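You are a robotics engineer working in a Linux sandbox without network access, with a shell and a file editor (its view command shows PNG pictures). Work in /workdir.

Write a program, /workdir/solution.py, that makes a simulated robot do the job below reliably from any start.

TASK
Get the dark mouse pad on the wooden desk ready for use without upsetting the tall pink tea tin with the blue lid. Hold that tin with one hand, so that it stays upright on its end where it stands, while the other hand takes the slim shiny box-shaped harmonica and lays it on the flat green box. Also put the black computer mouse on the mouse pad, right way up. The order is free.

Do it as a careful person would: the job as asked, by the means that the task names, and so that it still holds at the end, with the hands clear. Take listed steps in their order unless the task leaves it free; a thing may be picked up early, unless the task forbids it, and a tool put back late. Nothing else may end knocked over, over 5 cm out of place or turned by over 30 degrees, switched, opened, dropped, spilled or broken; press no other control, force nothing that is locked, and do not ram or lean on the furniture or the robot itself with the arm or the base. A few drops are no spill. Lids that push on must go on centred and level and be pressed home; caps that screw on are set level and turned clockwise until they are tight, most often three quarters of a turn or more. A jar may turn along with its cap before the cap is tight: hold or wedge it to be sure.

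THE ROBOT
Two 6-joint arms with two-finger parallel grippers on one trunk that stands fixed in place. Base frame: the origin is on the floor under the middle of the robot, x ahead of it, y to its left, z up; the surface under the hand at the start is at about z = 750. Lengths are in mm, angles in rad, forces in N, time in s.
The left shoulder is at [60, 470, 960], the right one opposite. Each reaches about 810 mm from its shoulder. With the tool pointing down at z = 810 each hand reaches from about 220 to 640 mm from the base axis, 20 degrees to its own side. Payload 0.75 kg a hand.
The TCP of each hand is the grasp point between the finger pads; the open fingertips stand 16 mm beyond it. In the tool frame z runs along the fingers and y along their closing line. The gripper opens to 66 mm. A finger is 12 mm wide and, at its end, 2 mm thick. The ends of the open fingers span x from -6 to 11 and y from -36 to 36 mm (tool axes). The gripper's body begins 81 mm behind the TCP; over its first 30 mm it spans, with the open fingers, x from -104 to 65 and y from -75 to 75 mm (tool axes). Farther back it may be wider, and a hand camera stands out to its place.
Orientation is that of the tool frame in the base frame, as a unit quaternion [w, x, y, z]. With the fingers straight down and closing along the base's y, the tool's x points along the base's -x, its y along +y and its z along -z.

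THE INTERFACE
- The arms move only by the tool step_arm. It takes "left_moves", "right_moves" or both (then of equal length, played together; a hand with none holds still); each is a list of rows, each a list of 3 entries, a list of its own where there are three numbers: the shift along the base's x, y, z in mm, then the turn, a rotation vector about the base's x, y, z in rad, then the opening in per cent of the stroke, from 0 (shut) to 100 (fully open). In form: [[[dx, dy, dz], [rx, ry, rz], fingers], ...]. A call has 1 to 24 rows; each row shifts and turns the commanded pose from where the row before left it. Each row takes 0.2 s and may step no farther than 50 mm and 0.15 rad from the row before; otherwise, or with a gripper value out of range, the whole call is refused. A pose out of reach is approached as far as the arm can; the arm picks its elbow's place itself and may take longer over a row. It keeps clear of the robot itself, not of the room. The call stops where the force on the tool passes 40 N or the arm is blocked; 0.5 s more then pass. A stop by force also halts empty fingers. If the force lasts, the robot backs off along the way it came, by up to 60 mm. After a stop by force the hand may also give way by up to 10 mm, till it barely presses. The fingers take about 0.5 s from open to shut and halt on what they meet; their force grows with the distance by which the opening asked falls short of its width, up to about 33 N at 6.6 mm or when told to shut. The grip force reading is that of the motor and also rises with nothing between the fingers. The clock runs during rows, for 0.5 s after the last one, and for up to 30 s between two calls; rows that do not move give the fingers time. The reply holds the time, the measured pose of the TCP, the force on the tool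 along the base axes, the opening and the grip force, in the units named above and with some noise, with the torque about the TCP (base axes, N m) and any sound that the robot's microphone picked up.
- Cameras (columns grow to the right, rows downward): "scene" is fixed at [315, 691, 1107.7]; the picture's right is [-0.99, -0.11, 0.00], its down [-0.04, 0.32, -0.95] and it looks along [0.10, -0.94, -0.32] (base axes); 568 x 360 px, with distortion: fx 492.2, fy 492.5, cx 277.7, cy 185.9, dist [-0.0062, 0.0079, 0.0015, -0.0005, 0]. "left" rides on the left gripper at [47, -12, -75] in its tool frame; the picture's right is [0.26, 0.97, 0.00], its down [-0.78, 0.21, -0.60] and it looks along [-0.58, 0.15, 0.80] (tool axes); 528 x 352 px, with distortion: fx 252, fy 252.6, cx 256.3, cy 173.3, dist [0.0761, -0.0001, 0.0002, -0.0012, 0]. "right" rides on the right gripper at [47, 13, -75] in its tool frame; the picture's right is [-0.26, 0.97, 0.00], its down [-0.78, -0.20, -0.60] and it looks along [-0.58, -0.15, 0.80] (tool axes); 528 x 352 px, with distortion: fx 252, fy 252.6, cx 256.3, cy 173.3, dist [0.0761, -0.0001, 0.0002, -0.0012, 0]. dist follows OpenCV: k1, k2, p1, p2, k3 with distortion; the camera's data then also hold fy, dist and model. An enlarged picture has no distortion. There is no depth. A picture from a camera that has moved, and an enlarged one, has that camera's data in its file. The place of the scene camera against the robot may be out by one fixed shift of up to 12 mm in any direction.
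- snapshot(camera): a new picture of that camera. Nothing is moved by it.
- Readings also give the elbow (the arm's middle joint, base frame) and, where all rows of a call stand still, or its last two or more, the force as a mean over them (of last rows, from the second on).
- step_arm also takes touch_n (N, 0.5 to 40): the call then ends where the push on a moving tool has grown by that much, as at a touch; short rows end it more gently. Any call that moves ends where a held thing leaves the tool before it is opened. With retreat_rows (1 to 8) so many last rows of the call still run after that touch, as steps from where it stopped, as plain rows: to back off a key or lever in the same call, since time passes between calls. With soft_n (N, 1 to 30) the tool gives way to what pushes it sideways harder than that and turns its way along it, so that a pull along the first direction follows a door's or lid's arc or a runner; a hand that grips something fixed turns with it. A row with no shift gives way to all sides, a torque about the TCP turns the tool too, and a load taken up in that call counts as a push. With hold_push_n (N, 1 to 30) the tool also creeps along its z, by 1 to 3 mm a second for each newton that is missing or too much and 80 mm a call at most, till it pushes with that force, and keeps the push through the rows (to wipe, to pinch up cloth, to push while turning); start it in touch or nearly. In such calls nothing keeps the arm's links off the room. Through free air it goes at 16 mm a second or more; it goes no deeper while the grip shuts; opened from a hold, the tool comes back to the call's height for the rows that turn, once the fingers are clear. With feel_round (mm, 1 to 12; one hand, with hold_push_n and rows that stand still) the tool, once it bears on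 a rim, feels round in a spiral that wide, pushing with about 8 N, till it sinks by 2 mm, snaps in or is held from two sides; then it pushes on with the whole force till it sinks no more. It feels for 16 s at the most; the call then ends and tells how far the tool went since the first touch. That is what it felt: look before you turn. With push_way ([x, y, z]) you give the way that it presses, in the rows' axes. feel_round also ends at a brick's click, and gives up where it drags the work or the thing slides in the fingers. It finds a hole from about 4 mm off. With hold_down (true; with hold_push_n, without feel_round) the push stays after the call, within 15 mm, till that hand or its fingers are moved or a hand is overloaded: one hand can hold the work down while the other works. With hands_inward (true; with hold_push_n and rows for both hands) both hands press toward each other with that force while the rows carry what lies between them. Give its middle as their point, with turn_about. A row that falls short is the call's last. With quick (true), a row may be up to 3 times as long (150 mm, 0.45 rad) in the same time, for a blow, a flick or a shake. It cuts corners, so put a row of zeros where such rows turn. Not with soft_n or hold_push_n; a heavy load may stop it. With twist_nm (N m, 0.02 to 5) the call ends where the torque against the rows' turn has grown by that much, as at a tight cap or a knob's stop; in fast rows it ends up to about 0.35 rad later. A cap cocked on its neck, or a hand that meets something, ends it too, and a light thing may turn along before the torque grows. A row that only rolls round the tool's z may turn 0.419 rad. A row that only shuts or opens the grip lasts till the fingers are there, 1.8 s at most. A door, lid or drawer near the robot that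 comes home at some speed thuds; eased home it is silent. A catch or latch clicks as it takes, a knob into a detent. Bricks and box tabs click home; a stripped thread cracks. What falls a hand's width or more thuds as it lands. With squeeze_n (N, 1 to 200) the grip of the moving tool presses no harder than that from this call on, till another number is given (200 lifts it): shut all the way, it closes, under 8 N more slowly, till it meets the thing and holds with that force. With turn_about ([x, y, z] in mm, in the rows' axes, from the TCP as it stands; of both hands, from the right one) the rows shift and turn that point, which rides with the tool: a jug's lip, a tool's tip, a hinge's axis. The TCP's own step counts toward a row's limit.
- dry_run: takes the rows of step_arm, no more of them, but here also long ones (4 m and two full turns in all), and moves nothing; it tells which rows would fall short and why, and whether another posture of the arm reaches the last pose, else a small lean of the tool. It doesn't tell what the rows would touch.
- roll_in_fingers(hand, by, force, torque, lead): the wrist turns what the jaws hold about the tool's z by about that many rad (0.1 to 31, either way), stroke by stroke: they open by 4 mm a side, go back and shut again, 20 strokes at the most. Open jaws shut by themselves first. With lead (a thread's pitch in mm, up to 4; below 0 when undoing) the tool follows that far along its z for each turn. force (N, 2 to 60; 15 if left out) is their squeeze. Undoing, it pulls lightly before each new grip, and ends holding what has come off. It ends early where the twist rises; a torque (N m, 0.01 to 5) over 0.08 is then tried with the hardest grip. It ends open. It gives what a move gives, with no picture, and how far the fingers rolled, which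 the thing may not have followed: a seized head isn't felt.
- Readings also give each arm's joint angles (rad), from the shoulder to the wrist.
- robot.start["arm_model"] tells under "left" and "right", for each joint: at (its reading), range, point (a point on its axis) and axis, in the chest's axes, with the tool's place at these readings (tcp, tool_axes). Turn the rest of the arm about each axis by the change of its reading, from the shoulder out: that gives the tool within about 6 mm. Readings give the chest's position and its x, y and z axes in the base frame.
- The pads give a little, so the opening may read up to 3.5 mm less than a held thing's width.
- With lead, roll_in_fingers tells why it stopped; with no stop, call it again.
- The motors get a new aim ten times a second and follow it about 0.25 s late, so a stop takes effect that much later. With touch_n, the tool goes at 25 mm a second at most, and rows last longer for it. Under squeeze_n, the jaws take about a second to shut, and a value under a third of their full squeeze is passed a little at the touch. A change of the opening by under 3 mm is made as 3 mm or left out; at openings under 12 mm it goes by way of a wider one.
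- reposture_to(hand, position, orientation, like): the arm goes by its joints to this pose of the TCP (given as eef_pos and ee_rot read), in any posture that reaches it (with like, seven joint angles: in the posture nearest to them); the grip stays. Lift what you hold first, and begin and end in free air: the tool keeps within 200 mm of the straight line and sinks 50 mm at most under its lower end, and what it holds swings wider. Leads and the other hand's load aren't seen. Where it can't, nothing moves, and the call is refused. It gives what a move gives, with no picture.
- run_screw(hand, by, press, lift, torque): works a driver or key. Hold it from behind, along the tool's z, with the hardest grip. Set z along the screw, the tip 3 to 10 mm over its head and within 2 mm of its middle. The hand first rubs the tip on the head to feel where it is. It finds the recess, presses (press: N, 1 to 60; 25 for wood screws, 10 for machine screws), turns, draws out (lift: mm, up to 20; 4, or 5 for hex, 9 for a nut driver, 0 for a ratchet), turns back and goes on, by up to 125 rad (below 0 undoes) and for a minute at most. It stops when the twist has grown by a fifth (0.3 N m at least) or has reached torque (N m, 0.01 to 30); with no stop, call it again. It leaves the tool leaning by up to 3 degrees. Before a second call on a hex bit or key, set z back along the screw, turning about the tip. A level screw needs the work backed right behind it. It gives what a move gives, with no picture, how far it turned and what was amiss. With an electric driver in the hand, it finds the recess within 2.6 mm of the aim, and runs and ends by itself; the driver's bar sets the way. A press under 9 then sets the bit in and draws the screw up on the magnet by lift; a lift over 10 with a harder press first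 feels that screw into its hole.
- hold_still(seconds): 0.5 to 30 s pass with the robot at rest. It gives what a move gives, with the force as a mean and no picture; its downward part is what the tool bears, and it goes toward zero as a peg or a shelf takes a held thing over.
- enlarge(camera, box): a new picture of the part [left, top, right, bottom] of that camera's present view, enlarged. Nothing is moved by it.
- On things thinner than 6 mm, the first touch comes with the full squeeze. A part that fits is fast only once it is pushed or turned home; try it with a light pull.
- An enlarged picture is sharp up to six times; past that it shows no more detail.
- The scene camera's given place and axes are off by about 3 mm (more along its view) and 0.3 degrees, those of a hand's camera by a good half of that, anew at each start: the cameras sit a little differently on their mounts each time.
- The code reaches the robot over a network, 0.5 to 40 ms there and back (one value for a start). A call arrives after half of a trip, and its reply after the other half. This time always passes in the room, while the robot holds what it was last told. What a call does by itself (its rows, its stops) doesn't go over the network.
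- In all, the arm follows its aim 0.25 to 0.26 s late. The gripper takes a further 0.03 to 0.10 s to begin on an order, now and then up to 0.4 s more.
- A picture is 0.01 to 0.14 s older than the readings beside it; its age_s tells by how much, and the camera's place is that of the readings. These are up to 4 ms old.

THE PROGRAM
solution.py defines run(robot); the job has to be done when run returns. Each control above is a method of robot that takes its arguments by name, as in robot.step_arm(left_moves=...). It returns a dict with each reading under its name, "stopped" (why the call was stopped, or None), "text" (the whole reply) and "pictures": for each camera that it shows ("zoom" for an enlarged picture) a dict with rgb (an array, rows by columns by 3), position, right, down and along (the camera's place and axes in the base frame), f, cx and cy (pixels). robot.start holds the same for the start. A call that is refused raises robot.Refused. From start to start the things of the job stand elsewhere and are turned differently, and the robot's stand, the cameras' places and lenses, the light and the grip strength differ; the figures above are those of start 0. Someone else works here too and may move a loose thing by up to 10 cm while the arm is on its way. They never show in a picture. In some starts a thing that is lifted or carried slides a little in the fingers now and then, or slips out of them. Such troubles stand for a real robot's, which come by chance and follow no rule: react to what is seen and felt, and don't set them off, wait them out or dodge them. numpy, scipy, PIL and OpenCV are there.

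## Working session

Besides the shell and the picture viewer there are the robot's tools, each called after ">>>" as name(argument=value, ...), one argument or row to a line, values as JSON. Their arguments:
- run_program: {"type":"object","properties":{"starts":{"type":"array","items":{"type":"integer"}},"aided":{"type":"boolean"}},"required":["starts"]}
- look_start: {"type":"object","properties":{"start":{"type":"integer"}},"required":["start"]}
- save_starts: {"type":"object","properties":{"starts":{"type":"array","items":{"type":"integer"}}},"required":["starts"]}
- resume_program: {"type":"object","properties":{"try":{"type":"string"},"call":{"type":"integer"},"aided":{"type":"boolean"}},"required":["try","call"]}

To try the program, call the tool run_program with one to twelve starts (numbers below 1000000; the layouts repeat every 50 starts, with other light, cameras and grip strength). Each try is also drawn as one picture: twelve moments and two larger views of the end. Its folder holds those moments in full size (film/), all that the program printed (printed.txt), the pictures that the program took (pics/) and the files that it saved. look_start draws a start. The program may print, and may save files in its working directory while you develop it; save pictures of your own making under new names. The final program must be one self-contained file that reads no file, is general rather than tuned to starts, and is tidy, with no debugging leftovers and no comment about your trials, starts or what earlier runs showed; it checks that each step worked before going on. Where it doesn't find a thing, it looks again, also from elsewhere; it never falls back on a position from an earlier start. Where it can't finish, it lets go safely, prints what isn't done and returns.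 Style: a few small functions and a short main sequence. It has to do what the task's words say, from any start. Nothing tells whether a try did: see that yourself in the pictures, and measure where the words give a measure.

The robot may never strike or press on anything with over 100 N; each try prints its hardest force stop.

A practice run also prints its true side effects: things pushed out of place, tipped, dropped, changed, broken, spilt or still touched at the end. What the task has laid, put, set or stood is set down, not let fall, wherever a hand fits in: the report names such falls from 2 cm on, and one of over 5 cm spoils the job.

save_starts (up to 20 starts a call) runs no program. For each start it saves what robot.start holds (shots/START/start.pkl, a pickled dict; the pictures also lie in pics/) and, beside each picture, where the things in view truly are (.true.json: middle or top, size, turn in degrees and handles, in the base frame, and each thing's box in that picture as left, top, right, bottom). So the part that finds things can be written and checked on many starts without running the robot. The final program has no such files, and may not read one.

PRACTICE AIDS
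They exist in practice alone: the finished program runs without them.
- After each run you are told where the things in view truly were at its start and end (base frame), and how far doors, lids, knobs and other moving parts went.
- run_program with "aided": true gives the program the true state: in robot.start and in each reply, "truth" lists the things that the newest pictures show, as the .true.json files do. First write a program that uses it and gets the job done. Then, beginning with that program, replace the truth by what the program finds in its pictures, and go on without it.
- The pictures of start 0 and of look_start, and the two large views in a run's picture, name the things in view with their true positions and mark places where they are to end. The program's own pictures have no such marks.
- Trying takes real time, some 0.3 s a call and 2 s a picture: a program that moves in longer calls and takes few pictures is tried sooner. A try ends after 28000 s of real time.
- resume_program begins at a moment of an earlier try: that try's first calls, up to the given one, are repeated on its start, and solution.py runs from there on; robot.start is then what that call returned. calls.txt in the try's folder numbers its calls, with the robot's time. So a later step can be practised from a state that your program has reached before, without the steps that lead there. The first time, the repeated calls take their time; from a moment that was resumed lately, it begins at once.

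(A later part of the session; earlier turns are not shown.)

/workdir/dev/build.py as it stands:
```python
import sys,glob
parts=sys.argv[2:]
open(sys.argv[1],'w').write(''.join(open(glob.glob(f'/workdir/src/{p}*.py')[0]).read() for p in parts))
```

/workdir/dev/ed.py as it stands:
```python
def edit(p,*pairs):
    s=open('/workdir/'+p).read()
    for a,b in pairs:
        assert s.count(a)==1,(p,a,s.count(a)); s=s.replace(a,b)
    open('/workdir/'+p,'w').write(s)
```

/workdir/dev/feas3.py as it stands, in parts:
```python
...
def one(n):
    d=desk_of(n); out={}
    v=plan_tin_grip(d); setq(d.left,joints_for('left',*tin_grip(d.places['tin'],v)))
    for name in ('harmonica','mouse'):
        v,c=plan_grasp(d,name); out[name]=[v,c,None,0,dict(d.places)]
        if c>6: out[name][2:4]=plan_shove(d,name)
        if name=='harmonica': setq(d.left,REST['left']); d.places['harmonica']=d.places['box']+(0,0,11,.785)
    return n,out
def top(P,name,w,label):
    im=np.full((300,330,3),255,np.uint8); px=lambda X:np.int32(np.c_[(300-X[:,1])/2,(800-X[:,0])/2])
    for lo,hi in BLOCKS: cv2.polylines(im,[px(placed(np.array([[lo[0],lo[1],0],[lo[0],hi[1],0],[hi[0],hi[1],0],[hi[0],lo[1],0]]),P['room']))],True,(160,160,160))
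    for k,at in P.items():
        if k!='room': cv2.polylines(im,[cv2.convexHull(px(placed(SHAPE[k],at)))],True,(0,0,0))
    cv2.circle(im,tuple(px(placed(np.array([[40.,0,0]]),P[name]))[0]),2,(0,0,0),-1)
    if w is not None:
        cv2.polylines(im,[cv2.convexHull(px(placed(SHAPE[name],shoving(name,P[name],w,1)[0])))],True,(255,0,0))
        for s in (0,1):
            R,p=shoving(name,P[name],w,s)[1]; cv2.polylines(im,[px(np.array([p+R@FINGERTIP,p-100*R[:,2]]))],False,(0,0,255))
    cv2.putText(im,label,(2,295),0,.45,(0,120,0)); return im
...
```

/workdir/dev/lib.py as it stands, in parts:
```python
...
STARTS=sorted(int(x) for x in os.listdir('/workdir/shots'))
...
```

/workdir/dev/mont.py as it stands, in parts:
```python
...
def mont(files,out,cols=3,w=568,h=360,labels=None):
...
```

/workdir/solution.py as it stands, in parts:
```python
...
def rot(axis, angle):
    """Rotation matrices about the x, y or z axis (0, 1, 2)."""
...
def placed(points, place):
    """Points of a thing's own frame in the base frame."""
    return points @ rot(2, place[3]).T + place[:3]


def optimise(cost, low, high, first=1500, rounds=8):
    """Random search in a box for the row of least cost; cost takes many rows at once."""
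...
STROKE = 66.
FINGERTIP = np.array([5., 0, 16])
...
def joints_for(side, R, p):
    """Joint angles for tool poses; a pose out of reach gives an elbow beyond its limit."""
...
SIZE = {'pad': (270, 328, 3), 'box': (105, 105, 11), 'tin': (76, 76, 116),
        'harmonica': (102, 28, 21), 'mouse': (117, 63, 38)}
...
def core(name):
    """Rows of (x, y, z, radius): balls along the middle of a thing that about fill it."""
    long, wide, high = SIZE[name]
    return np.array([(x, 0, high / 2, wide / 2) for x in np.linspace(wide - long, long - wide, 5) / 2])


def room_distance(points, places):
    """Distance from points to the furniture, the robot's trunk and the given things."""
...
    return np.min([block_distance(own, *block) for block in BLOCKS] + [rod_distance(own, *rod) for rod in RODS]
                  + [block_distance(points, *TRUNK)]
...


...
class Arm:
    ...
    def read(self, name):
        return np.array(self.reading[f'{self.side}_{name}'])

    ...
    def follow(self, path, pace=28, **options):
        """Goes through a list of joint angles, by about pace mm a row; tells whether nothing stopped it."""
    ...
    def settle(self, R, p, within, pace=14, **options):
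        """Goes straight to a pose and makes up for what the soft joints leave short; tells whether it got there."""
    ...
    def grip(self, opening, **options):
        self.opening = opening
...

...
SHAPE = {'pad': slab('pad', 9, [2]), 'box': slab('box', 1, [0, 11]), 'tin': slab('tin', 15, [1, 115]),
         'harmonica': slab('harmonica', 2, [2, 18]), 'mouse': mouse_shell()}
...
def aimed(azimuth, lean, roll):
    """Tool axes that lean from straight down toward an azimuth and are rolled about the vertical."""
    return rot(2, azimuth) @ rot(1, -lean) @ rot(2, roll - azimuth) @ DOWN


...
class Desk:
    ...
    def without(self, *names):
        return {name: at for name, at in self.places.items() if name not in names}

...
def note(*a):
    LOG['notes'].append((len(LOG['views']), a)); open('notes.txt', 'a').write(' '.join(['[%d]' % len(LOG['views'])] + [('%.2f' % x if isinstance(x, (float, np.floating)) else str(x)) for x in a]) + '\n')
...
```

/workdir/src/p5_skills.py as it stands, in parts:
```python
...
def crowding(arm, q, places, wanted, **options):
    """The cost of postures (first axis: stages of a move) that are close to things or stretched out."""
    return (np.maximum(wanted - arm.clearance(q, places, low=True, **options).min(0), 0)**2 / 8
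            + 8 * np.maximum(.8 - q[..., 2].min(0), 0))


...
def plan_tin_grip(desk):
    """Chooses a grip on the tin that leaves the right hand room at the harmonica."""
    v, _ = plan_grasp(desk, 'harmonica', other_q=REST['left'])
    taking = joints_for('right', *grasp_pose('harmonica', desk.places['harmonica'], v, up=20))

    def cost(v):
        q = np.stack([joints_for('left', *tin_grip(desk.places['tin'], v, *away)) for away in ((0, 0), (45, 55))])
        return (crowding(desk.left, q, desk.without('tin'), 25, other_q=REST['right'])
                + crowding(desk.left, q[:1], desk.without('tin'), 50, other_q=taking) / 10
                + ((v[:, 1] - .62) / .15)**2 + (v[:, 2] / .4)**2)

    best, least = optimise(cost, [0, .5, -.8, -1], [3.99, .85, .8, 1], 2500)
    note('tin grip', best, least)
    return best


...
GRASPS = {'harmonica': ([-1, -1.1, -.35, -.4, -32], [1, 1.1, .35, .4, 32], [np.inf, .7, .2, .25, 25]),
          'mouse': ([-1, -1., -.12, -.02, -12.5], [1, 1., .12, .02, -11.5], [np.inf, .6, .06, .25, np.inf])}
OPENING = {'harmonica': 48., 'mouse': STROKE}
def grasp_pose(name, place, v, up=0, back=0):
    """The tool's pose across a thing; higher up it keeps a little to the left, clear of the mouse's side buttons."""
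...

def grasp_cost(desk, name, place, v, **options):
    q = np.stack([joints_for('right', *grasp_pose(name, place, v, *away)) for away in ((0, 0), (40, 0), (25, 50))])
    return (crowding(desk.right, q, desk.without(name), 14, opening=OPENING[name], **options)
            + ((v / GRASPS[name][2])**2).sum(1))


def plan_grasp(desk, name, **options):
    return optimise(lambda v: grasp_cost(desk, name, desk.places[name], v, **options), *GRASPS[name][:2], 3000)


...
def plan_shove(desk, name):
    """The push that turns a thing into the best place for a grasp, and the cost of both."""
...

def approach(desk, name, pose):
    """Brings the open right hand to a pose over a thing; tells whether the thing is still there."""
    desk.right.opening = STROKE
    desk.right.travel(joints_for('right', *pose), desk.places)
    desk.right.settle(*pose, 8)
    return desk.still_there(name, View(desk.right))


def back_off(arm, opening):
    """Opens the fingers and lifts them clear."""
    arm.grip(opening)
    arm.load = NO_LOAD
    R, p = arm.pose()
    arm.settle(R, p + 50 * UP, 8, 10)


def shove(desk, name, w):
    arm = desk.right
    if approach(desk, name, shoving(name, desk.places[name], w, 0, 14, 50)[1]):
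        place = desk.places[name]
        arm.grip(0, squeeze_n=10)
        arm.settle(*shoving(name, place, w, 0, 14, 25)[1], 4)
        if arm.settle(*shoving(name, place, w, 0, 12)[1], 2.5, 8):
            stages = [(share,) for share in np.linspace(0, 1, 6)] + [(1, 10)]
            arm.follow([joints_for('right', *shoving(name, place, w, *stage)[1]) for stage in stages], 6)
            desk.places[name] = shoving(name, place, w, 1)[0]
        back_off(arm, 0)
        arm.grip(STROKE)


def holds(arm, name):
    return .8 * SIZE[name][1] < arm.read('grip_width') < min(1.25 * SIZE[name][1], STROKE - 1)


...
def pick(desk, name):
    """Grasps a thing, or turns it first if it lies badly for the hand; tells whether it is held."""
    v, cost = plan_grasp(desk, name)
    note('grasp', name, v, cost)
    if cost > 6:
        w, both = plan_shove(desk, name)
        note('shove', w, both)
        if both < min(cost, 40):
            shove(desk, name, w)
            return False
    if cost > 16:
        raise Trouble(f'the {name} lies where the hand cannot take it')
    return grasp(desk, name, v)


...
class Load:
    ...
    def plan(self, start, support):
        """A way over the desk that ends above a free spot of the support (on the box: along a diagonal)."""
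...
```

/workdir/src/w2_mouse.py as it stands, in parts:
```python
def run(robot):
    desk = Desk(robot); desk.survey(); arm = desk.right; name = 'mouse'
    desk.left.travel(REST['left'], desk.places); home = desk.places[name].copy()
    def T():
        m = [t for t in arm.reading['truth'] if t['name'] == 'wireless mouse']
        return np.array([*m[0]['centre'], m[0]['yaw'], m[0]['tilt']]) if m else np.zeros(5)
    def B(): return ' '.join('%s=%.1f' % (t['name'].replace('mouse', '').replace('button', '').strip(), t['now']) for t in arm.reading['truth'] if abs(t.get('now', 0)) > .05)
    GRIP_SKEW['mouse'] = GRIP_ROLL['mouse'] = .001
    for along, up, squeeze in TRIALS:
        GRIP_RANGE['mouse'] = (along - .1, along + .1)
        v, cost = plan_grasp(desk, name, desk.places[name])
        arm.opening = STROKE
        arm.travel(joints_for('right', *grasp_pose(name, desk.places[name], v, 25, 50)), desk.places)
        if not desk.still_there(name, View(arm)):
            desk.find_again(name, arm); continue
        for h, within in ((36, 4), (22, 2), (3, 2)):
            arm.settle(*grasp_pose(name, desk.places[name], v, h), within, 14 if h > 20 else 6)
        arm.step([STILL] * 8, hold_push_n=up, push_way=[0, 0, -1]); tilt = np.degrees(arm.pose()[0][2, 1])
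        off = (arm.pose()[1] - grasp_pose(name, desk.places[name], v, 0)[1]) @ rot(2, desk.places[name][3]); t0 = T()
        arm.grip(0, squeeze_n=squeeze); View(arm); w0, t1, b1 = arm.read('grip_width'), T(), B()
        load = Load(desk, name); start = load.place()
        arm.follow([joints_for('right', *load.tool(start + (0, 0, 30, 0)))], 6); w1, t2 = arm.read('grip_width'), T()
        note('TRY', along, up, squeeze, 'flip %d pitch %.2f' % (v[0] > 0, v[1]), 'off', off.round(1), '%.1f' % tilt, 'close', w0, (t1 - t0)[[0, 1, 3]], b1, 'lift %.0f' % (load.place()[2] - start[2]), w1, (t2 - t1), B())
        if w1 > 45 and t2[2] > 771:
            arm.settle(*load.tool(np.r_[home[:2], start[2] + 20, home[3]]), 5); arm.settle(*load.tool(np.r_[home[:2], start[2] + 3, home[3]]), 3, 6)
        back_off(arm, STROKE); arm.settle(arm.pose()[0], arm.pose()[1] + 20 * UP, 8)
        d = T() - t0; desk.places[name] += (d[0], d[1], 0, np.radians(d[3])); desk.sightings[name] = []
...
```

View /workdir/dev/m1.png

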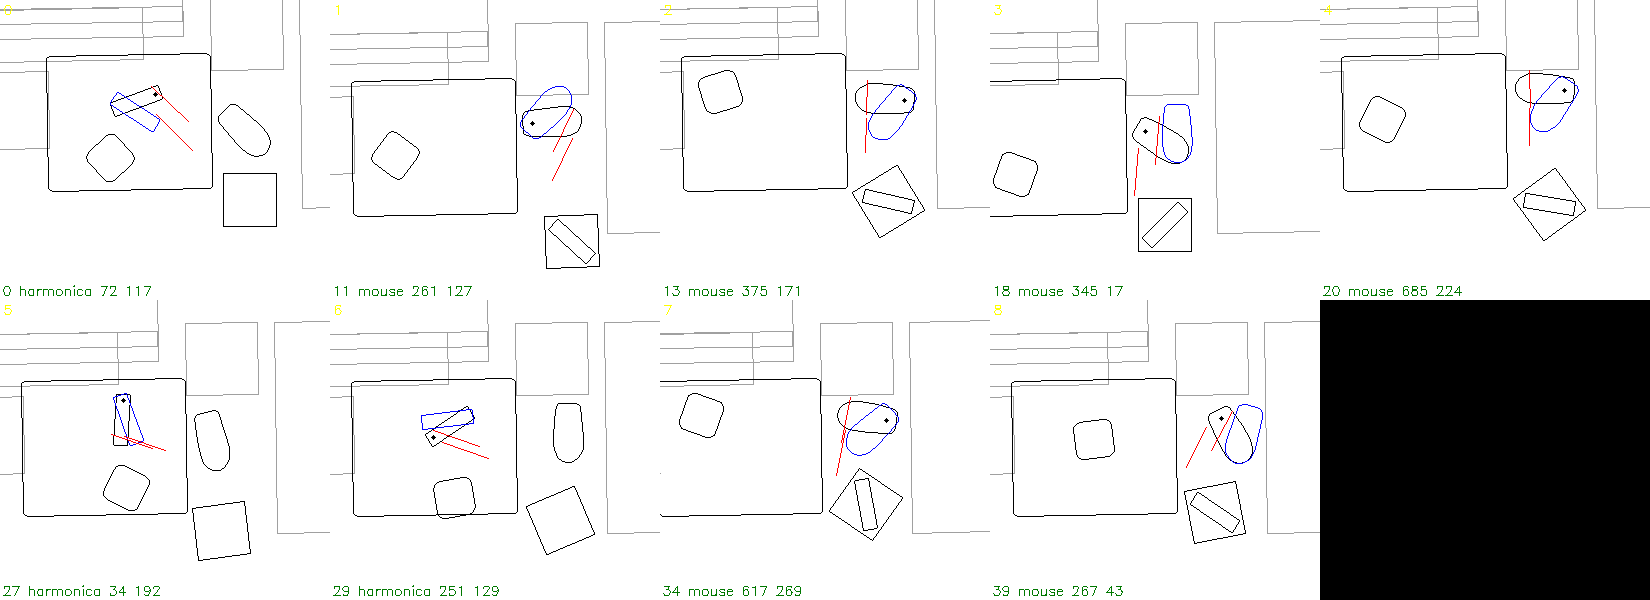

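```bash
cd /workdir/dev; export OMP_NUM_THREADS=1 OPENBLAS_NUM_THREADS=1; python - <<'E'
from ed import edit
s=open('/workdir/src/p5_skills.py').read()
a=s.index("def grasp_cost("); b=s.index("def approach(")
s=s[:a]+'''def plan_grasp(desk, name, place, effort=(3000, 8), **options):
    """The best grasp of a thing at place, and its cost."""
    low, high, usual = GRASPS[name]

    def cost(v):
        q = np.stack([joints_for('right', *grasp_pose(name, place, v, *away)) for away in ((0, 0), (30, 0), (25, 50))])
        return crowding(desk.right, q, desk.without(name), 12, opening=OPENING[name], **options) + ((v / usual)**2).sum(1)

    return optimise(cost, low, high, *effort)


# Where along a thing it may be pushed (the mouse: behind its buttons).
PUSH_POINTS = {'harmonica': (-38, -18, 18, 38), 'mouse': (-38, -20)}


def pushed(name, place, along, angle):
    """Where a thing gets that is turned by a push across it: it pivots about a point beyond its middle."""
    pivot = -(.3 * SIZE[name][0])**2 / along
    return place + np.r_[pivot * (rot(2, place[3]) - rot(2, place[3] + angle))[:, 0], angle]


def push_pose(name, place, along, angle, w, share, gap=0, up=0):
    """The pose of the shut fingers at a share of a push; w holds their azimuth, lean, roll and height."""
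    place, side, R = pushed(name, place, along, share * angle), -np.sign(along * angle), aimed(*w.T[:3])
    overhang = np.arctan2(R[..., 2] @ rot(2, place[3])[:, 1] * side, -R[..., 2, 2]) + .27
    slope = np.tan(np.clip(overhang, 0, 1.2))[..., None]
    apart = np.abs(SHAPE[name][:, 0] - along)
    section = SHAPE[name][apart < apart.min() + 8]
    rise = section[:, 2] - w[..., 3:]
    flank = (section[:, 1] + np.where(rise > 0, slope, 1) * rise + 4 * np.hypot(1, slope)).max(-1)
    tip = np.stack(np.broadcast_arrays(along, side * (flank + gap), w[..., 3] + up), -1)
    return R, placed(tip, place) - R @ FINGERTIP


def plan_push(desk, name, along, angle):
    """The best way to turn a thing by an angle, and the cost of that with the grasp that is to follow."""
    place, rest = desk.places[name], desk.without(name)

    def cost(w):
        stages = ((0, 10, 45), (0, 10), (.5,), (1,))
        q = np.stack([joints_for('right', *push_pose(name, place, along, angle, w, *stage)) for stage in stages])
        return crowding(desk.right, q, rest, 10, opening=0) + w[:, 1]**2 + (w[:, 3] / 20)**2

    way = [pushed(name, place, along, share * angle) for share in (0, .3, .6, 1)]
    gaps = [room_distance(placed(core(name)[:, :3], at), rest).min() - SIZE[name][1] / 2 for at in way]
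    total = max(min(gaps[0], 14) - min(gaps), 0)**2 / 8 + angle**2
    if total > 12:
        return np.inf, None
    w, least = optimise(cost, [-1.5, 0, -4, 8], [2, 1.1, 4, .6 * SIZE[name][2]], 600, 5)
    if total + least > 12:
        return np.inf, None
    return total + least + hardship(plan_grasp(desk, name, way[-1], (600, 4))[1]), (along, angle, w)


def hardship(cost):
    return 4 * np.log1p(cost / 3)


'''+s[b:]
a=s.index("def shove("); b=s.index("def holds(")
s=s[:a]+'''def push(desk, name, along, angle, w):
    arm = desk.right

    def pose(*stage):
        return push_pose(name, desk.places[name], along, angle, w, *stage)

    if approach(desk, name, pose(0, 10, 45)):
        arm.grip(0, squeeze_n=10)
        arm.settle(*pose(0, 10, 22), 4)
        if arm.settle(*pose(0, 10), 2.5, 8):
            arm.follow([joints_for('right', *pose(*stage)) for stage in [*np.linspace(0, 1, 8)[:, None], (1, 8)]], 6)
            desk.places[name] = pushed(name, desk.places[name], along, angle)
        back_off(arm, 0)
        arm.grip(STROKE)


'''+s[b:]
open('/workdir/src/p5_skills.py','w').write(s)
edit('src/p5_skills.py',
("plan_grasp(desk, 'harmonica', other_q","plan_grasp(desk, 'harmonica', desk.places['harmonica'], other_q"),
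("'mouse': ([-1, -1., -.12, -.02, -12.5], [1, 1., .12, .02, -11.5], [np.inf, .6, .06, .25, np.inf])}","'mouse': ([-1, -1, -.15, -.02, -13], [1, 1, .02, .02, -12], [np.inf, .6, .08, .25, np.inf])}"),
('''    v, cost = plan_grasp(desk, name)
    note('grasp', name, v, cost)
    if cost > 6:
        w, both = plan_shove(desk, name)
        note('shove', w, both)
        if both < min(cost, 40):
            shove(desk, name, w)
            return False
''','''    v, cost = plan_grasp(desk, name, desk.places[name])
    note('grasp', name, v, cost)
    if cost > 7:
        total, best = min((plan_push(desk, name, along, way * angle) for along in PUSH_POINTS[name]
                           for way in (1, -1) for angle in (.35, .6, .85, 1.1)), key=lambda plan: plan[0])
        note('shove', best, total)
        if total < hardship(cost) or (best and cost > 16):
            push(desk, name, *best)
            return False
'''))
edit('dev/feas3.py',
("        v,c=plan_grasp(d,name); out[name]=[v,c,None,0,dict(d.places)]\n        if c>6: out[name][2:4]=plan_shove(d,name)\n",
"""        out[name]=[dict(d.places),[]]
        for _ in range(4):
            v,c=plan_grasp(d,name,d.places[name]); out[name][1].append(c)
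            if c<7: break
            tot,best=min((plan_push(d,name,al,way*an) for al in PUSH_POINTS[name] for way in (1,-1) for an in (.35,.6,.85,1.1)),key=lambda p:p[0])
            if not(tot<hardship(c) or (best and c>16)): break
            out[name][1].append((tot,best)); d.places[name]=pushed(name,d.places[name],*best[:2])
"""))
s=open('feas3.py').read()
s=s[:s.index("    if w is not None:")]+'''    at=P[name]
    for tot,b in w:
        for s in (0,1):
            R,p=push_pose(name,at,*b,s); cv2.polylines(im,[px(np.array([p+R@FINGERTIP,p-100*R[:,2]]))],False,(0,0,255))
        at=pushed(name,at,*b[:2]); cv2.polylines(im,[cv2.convexHull(px(placed(SHAPE[name],at)))],True,(255,0,0))
    cv2.putText(im,label,(2,295),0,.45,(0,120,0)); return im
if __name__=='__main__':
    import multiprocessing as mp; from mont import mont; ims=[]
    with mp.Pool(2) as pool:
        for n,out in pool.imap(one,list(map(int,sys.argv[1:])) or STARTS):
            for name,(P,L) in out.items():
                if L[0]>7:
                    print(n,name[:3],*['%.0f'%x if np.isscalar(x) else '(%.0f: %d %.2f lean %.2f h %.0f)'%(x[0],*x[1][:2],x[1][2][1],x[1][2][3]) for x in L])
                    if len(L)!=3 or L[-1]>12: ims.append(top(P,name,L[1::2],'%d %s'%(n,name)))
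    if ims: mont(ims[:10],'m1.png',cols=5,w=330,h=300)
'''
open('feas3.py','w').write(s)
E
cd ..; python dev/build.py solution.py p1 p2 p3 p4 p5 x0; cd dev; time python feas3.py
```

```text
0 har 61 (30: 38 0.60 lean 0.87 h 10) 4188 (41: -38 -0.35 lean 1.05 h 10) 6716
1 mou 58 (1: -20 0.35 lean 0.52 h 8) 0
5 mou 112 (1: -20 0.60 lean 0.59 h 8) 0
7 mou 38 (2: -38 -0.60 lean 0.67 h 12) 0
11 mou 200 (26: -38 -0.85 lean 1.10 h 23) 113 (2: -38 -0.85 lean 0.78 h 14) 0
12 mou 39 (1: -20 -0.60 lean 0.62 h 8) 0
13 mou 705 (3: -20 0.85 lean 0.82 h 20) 0
14 mou 10 (1: -38 0.35 lean 0.32 h 8) 0
17 mou 32 (4: -38 0.35 lean 0.65 h 8) 3
18 mou 279 (4: -38 -0.85 lean 1.00 h 23) 1
20 har 1203 (5: 38 -0.60 lean 0.84 h 10) 5
20 mou 1086 (4: -38 1.10 lean 1.03 h 22) 1
23 mou 11 (3: -38 -0.35 lean 0.75 h 8) 2
26 mou 30 (2: -20 -0.60 lean 0.63 h 17) 0
27 har 26
28 mou 142 (2: -20 -0.60 lean 0.82 h 18) 0
29 har 229 (22: -38 0.60 lean 0.85 h 11) 321
30 mou 70 (3: -38 -0.60 lean 0.87 h 10) 2
31 mou 129 (1: -38 0.35 lean 0.51 h 8) 0
34 mou 821
35 mou 123 (2: -20 0.85 lean 0.71 h 9) 0
36 mou 8
38 mou 57 (1: -20 0.60 lean 0.48 h 9) 0
39 mou 207 (9: -20 -0.85 lean 0.81 h 23) 0
real	4m41.535s
user	8m12.858s
sys	0m54.461s
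```

```bash
cd /workdir; ls; wc -l src/*.py solution.py; cat src/p1_geometry.py
```

```text
dev
old
pics
runs
shots
solution.py
src
start0
   186 src/p1_geometry.py
   135 src/p2_arm.py
   187 src/p3_vision.py
   137 src/p4_survey.py
   363 src/p5_skills.py
    30 src/w2_mouse.py
    29 src/w3_zoom.py
    41 src/x0_log.py
    23 src/x1_slack.py
  1049 solution.py
  2180 total
"""Hold the tea tin while the harmonica goes onto the green box, then put the mouse on its pad.

Lengths are in mm and angles in rad. A thing's place is (x, y, z of its underside, yaw).
"""
from itertools import accumulate

import cv2
import numpy as np
from scipy.optimize import least_squares
from scipy.spatial.transform import Rotation

RNG = np.random.default_rng(0)
UP = np.array([0., 0, 1])


class Trouble(Exception):
    """A step could not be done."""


# ---------------------------------------------------------------- geometry

def rot(axis, angle):
    """Rotation matrices about the x, y or z axis (0, 1, 2)."""
    angle = np.asarray(angle, float)
    i, j = (axis + 1) % 3, (axis + 2) % 3
    R = np.zeros(angle.shape + (3, 3))
    R[..., axis, axis] = 1
    R[..., i, i] = R[..., j, j] = np.cos(angle)
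    R[..., j, i], R[..., i, j] = np.sin(angle), -np.sin(angle)
    return R


def turn(vector):
    return Rotation.from_rotvec(vector).as_matrix()


def turn_between(start, end):
    return Rotation.from_matrix(end @ start.T).as_rotvec()


def apply(R, v):
    return np.einsum('...ij,...j->...i', R, v)


def length(v):
    return np.sqrt(np.einsum('...i,...i', v, v))


def placed(points, place):
    """Points of a thing's own frame in the base frame."""
    return points @ rot(2, place[3]).T + place[:3]


def optimise(cost, low, high, first=1500, rounds=8):
    """Random search in a box for the row of least cost; cost takes many rows at once."""
    low, high = np.array(low, float), np.array(high, float)
    rows = RNG.uniform(low, high, (first, len(low)))
    costs = cost(rows)
    for spread in np.geomspace(.15, .015, rounds):
        best = np.argsort(costs)[:20]
        tries = np.repeat(rows[best], 12, 0)
        tries = np.clip(tries + RNG.normal(0, spread, tries.shape) * (high - low), low, high)
        rows, costs = np.vstack([rows[best], tries]), np.r_[costs[best], cost(tries)]
    return rows[np.argmin(costs)], costs.min()


# ---------------------------------------------------------------- the robot's build

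SHOULDER = {'left': np.array([60., 470, 960]), 'right': np.array([60., -470, 960])}
JOINT_SIGNS = {'left': np.array([-1, 1, 1, -1, 1, -1]), 'right': np.ones(6)}
UPPER_ARM, FOREARM, HAND = np.array([59.55, 0, 300]), 300., 199.7
JOINT_LOW = np.array([-2.9, -1.7, .55, -2.8, .2, -2.95])
JOINT_HIGH = np.array([2.9, 1.18, 3.0, 2.8, 2.12, 2.95])
FLANGE = rot(1, np.pi / 2)
DOWN = np.diag([-1., 1, -1])
STROKE = 66.
FINGERTIP = np.array([5., 0, 16])


def link_frames(side, q):
    """Axes and origin of upper arm, forearm, wrist, hand and tool for joint angles q."""
    upper = rot(2, q[..., 0]) @ rot(1, q[..., 1])
    elbow = SHOULDER[side] + upper @ UPPER_ARM
    fore = upper @ rot(1, q[..., 2] - np.pi / 2)
    wrist = elbow + FOREARM * fore[..., 0]
    rolled = fore @ rot(0, q[..., 3])
    bent = rolled @ rot(1, q[..., 4])
    tool = bent @ rot(0, q[..., 5]) @ FLANGE
    return [(upper, SHOULDER[side] + 0 * elbow), (fore, elbow), (rolled, wrist), (bent, wrist),
            (tool, wrist + HAND * tool[..., 2])]


def tool_pose(side, q):
    return link_frames(side, q)[-1]


def joints_for(side, R, p):
    """Joint angles for tool poses; a pose out of reach gives an elbow beyond its limit."""
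    w = p - HAND * R[..., 2] - SHOULDER[side]
    upper, kink, far = length(UPPER_ARM), np.arctan2(UPPER_ARM[0], UPPER_ARM[2]), length(w)
    at_shoulder = np.arccos(np.clip((upper**2 + far**2 - FOREARM**2) / (2 * upper * far), -1, 1))
    at_elbow = np.arccos(np.clip((upper**2 + FOREARM**2 - far**2) / (2 * upper * FOREARM), -1, 1))
    q1 = np.arctan2(w[..., 1], w[..., 0])
    q2 = np.arctan2(length(w[..., :2]), w[..., 2]) - at_shoulder - kink
    q3 = np.pi - at_elbow + kink - np.maximum(far - upper - FOREARM, 0) / 100
    M = np.swapaxes(rot(2, q1) @ rot(1, q2 + q3 - np.pi / 2), -1, -2) @ R @ FLANGE.T
    return np.stack([q1, q2, q3, np.arctan2(M[..., 1, 0], -M[..., 2, 0]),
                     np.arccos(np.clip(M[..., 0, 0], -1, 1)), np.arctan2(M[..., 0, 1], M[..., 0, 2])], -1)


def beads(link, start, end, radius, count):
    return [(link, *centre, radius) for centre in np.linspace(start, end, count)]


def arm_balls(opening):
    """Rows of (link, x, y, z, radius) that cover an arm; the last twelve are the ends of the fingers."""
    balls = (beads(0, (0, 0, 120), (0, 0, 300), 30, 5) + beads(0, (55, -24, 300), (55, 24, 300), 33, 2)
             + beads(1, (40, -12, 0), (40, 12, 0), 31, 2) + beads(1, (80, 0, 0), (200, 0, 0), 25, 5)
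             + beads(2, (-75, 0, 0), (0, 0, 0), 34, 4) + beads(3, (25, 0, 12), (50, 0, 12), 35, 2)
             + beads(4, (-5, 0, -120), (-50, 0, -122), 24, 3) + beads(4, (-87, -5, -120), (-87, 5, -120), 28, 2)
             + beads(4, (0, -58, -90), (0, 58, -90), 21, 6) + beads(4, (54, -12, -86), (54, 12, -86), 16, 2))
    for z, x, out, radius in ((-60, (-17, 19), 17, 14), (-40, (-11, 15), 16, 12), (-20, (-6, 12), 11, 9),
                              (-3, (0, 8), 6, 6), (12, (2, 8), 3, 4)):
        for y in (-opening / 2 - out, opening / 2 + out):
            balls += beads(4, (x[0], y, z), (x[1], y, z), radius, 2)
    return np.array(balls)


def ball_centres(side, q, balls):
    frames = link_frames(side, q)
    return np.concatenate([origin[..., None, :] + balls[balls[:, 0] == link, 1:4] @ np.swapaxes(R, -1, -2)
                           for link, (R, origin) in enumerate(frames)], -2)


# ---------------------------------------------------------------- the desk and its things

DESK, PAD_TOP, BOX_TOP = 750., 753., 761.
SIZE = {'pad': (270, 328, 3), 'box': (105, 105, 11), 'tin': (76, 76, 116),
        'harmonica': (102, 28, 21), 'mouse': (117, 63, 38)}

# The furniture, in the frame of the room (where the mouse pad was first seen): blocks (two corners) and rods (two ends, radius).
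BLOCKS = np.array([[(-177, -620, 0), (245, -343, 398)],      # computer case
                   [(170, -110, 125), (230, 455, 465)],      # monitor
                   [(125, -30, 455), (230, 390, 515)],       # its lamp
                   [(200, -110, 0), (400, 455, 150)],        # what stands under it
                   [(101, -310, 0), (245, -166, 5)],         # coaster
                   [(-50, 160, 0), (105, 490, 40)]], float)  # keyboard
RODS = [((222, -253, 0), (222, -253, 240), 42),              # bottle
        ((-204, 208, 250), (-222, 191, 170), 42),            # microphone
        ((-222, 191, 170), (-235, 183, 105), 26),            # its plug
        ((-187, 229, 155), (-146, 274, 155), 28),            # its boom
        ((-146, 274, 155), (92, 515, 250), 30),
        ((11, 430, 260), (77, 499, 300), 36),
        ((92, 515, 250), (234, 657, 65), 35)]
TRUNK = np.array([(-400, -900, 700), (175, 900, 835)], float)


def block_distance(points, low, high):
    beyond = np.maximum(low - points, points - high)
    return length(np.maximum(beyond, 0)) + np.minimum(beyond.max(-1), 0)


def rod_distance(points, start, end, radius):
    way = np.subtract(end, start)
    share = np.clip((points - start) @ way / (way @ way), 0, 1)
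    return length(points - start - share[..., None] * way) - radius


def thing_distance(points, name, place):
    half, rounding = np.array(SIZE[name]) / 2, min(SIZE[name]) / 6
    own = (points - place[:3]) @ rot(2, place[3]) - half * UP
    return block_distance(own, rounding - half, half - rounding) - rounding


def core(name):
    """Rows of (x, y, z, radius): balls along the middle of a thing that about fill it."""
    long, wide, high = SIZE[name]
    return np.array([(x, 0, high / 2, wide / 2) for x in np.linspace(wide - long, long - wide, 5) / 2])


def room_distance(points, places):
    """Distance from points to the furniture, the robot's trunk and the given things."""
    own = (points - places['room'][:3]) @ rot(2, places['room'][3])
    return np.min([block_distance(own, *block) for block in BLOCKS] + [rod_distance(own, *rod) for rod in RODS]
                  + [block_distance(points, *TRUNK)]
                  + [thing_distance(points, name, at) for name, at in places.items() if name not in ('room', 'pad')], 0)
```

```bash
cd /workdir; cat src/p2_arm.py
```

```text
# ---------------------------------------------------------------- moving an arm

STILL = (0 * UP, 0 * UP)
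NO_LOAD = np.zeros((0, 5))


class Arm:
    """One arm. Its joint angles and poses are the readings corrected by the calibration."""
    SLACK = .021  # the shoulder's friction gives way only once the command leads it by this angle

    def __init__(self, robot, side):
        self.robot, self.side, self.reading, self.opening = robot, side, robot.start, STROKE
        self.error = np.zeros(12)  # joint offsets, then turn and shift of the camera on its mount
        self.other, self.lead, self.load = None, 0, NO_LOAD
        picture, (R, p) = robot.start['pictures'][side], self.pose()
        axes = np.array([picture['right'], picture['down'], picture['along']]).T
        self.mount = Rotation.from_matrix(R.T @ axes).as_matrix(), R.T @ (picture['position'] - p)

    def read(self, name):
        return np.array(self.reading[f'{self.side}_{name}'])

    def read_joints(self):
        return np.delete(self.read('joint angles'), 2) * JOINT_SIGNS[self.side]

    def joints(self):
        return self.read_joints() + self.error[:6]

    def pose(self):
        return tool_pose(self.side, self.joints())

    def step(self, rows, **options):
        """Plays rows of (shift, turn); tells whether all of them ran."""
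        rows = [[list(map(float, shift)), list(map(float, spin)), 100 * self.opening / STROKE] for shift, spin in rows]
        for first in range(0, len(rows), 24):
            self.reading = self.robot.step_arm(**{f'{self.side}_moves': rows[first:first + 24]}, **options)
            if self.reading['stopped']:
                return False
        return True

    def follow(self, path, pace=28, **options):
        """Goes through a list of joint angles, by about pace mm a row; tells whether nothing stopped it."""
        q = densely(np.vstack([self.joints(), *path]), .002) - self.error[:6]
        q[:, 1] += list(accumulate(8 * np.diff(q[:, 1]), lambda lead, more: np.clip(lead + more, -self.SLACK, self.SLACK),
                                   initial=self.lead))
        R, p = tool_pose(self.side, q)
        time = np.r_[0, np.cumsum(np.maximum(length(np.diff(p, axis=0)), 250 * np.abs(np.diff(q, axis=0)).sum(1)))]
        marks = np.abs(time - np.linspace(0, time[-1], int(time[-1] / pace) + 2)[:, None]).argmin(1)
        rows = [(p[b] - p[a], turn_between(R[a], R[b])) for a, b in zip(marks, marks[1:])]
        arrived = self.step(rows + [STILL], **options)
        self.lead = np.clip(q[-1, 1] - self.read_joints()[1], -self.SLACK, self.SLACK) if arrived else 0
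        return arrived

    def settle(self, R, p, within, pace=14, **options):
        """Goes straight to a pose and makes up for what the soft joints leave short; tells whether it got there."""
        for _ in range(4):
            now_R, now_p = self.pose()
            if length(p - now_p) < within and length(turn_between(now_R, R)) < within / 75:
                break
            if not self.follow([joints_for(self.side, R, np.linspace(now_p, p, 6)[1:])], pace, **options):
                break
        return length(p - self.pose()[1]) < 2 * within

    def press(self, depth):
        """Bears down by the soft shoulder alone, about half a newton a millimetre; tells how far the tool sank."""
        q, p = self.joints(), self.pose()[1]
        q[1] += depth / length(p - SHOULDER[self.side])
        if self.follow([q], 3):
            self.lead += q[1] - self.joints()[1]
        return p[2] - self.pose()[1][2]

    def grip(self, opening, **options):
        self.opening = opening
        return self.step([STILL] * 3, **options)

    def clearance(self, q, places, opening=STROKE, other_q=None, low=False):
        """Room in mm round the arm and its load at q; below zero also where a joint is beyond its limit.

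        With low, the ends of the fingers and the load may come down to the desk.
        """
        balls, other = np.vstack([arm_balls(opening), self.load]), arm_balls(STROKE)
        centres = ball_centres(self.side, q, balls)
        others = ball_centres(self.other.side, self.other.joints() if other_q is None else other_q, other)
        apart = np.sqrt(np.maximum((centres**2).sum(-1)[..., None] - 2 * centres @ others.T + (others**2).sum(-1), 0))
        gaps = np.minimum(room_distance(centres, places), (apart - other[:, 4]).min(-1) - 15) - balls[:, 4]
        above = (centres[..., 2] - balls[:, 4])[..., :-12 - len(self.load) if low else None] - PAD_TOP + 6
        joint_room = np.minimum(q - JOINT_LOW, JOINT_HIGH - q).min(-1)
        return np.minimum(np.minimum(gaps.min(-1), above.min(-1)), np.where(joint_room > 0, np.inf, 300 * joint_room))

    def travel(self, goal, places):
        """Goes round the obstacles to the joint angles goal."""
        for _ in range(4):
            if self.follow(route(self.joints(), goal, lambda q: self.clearance(q, places))):
                return
        raise Trouble(f'the {self.side} arm is blocked')


def densely(path, step):
    return np.vstack([np.linspace(a, b, int(np.abs(b - a).max() / step) + 2) for a, b in zip(path, path[1:])])


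def route(start, goal, clearance):
    """A short path in joint space, by two random trees; only its ends may pass close to things."""
    ends, spare = np.array([start, goal]), clearance(np.array([start, goal])) - 3

    def free_part(a, b):
        q = densely([a, b], .03)
        need = np.minimum(wanted, (spare + 40 * length(q[:, None] - ends)).min(1))
        return q[np.cumprod(clearance(q) >= need) > 0]

    def free(a, b):
        part = free_part(a, b)
        return len(part) and np.allclose(part[-1], b)

    wanted, trees = 30, [[[start]], [[goal]]]
    if free(start, goal):
        return [goal]
    for count in range(2400):
        wanted = 30 - count / 100
        tree, opposite = trees[count % 2], trees[1 - count % 2]
        aim = np.clip(start + (goal - start) * RNG.random() + RNG.normal(0, .5, 6), JOINT_LOW, JOINT_HIGH)
        branch = min(tree, key=lambda path: length(path[-1] - aim))
        part = free_part(branch[-1], aim)
        if len(part) > 2:
            tree.append(branch + [part[-2]])
            other = min(opposite, key=lambda path: length(path[-1] - part[-2]))
            if free(part[-2], other[-1]):
                path = densely((tree[-1] + other[::-1])[::-1 if count % 2 else 1], .1)
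                for _ in range(80):
                    a, b = sorted(RNG.choice(len(path), 2, replace=False))
                    if free(path[a], path[b]):
                        path[a:b + 1] = np.linspace(path[a], path[b], b + 1 - a)
                return path
    raise Trouble('there is no free way for the arm')
```

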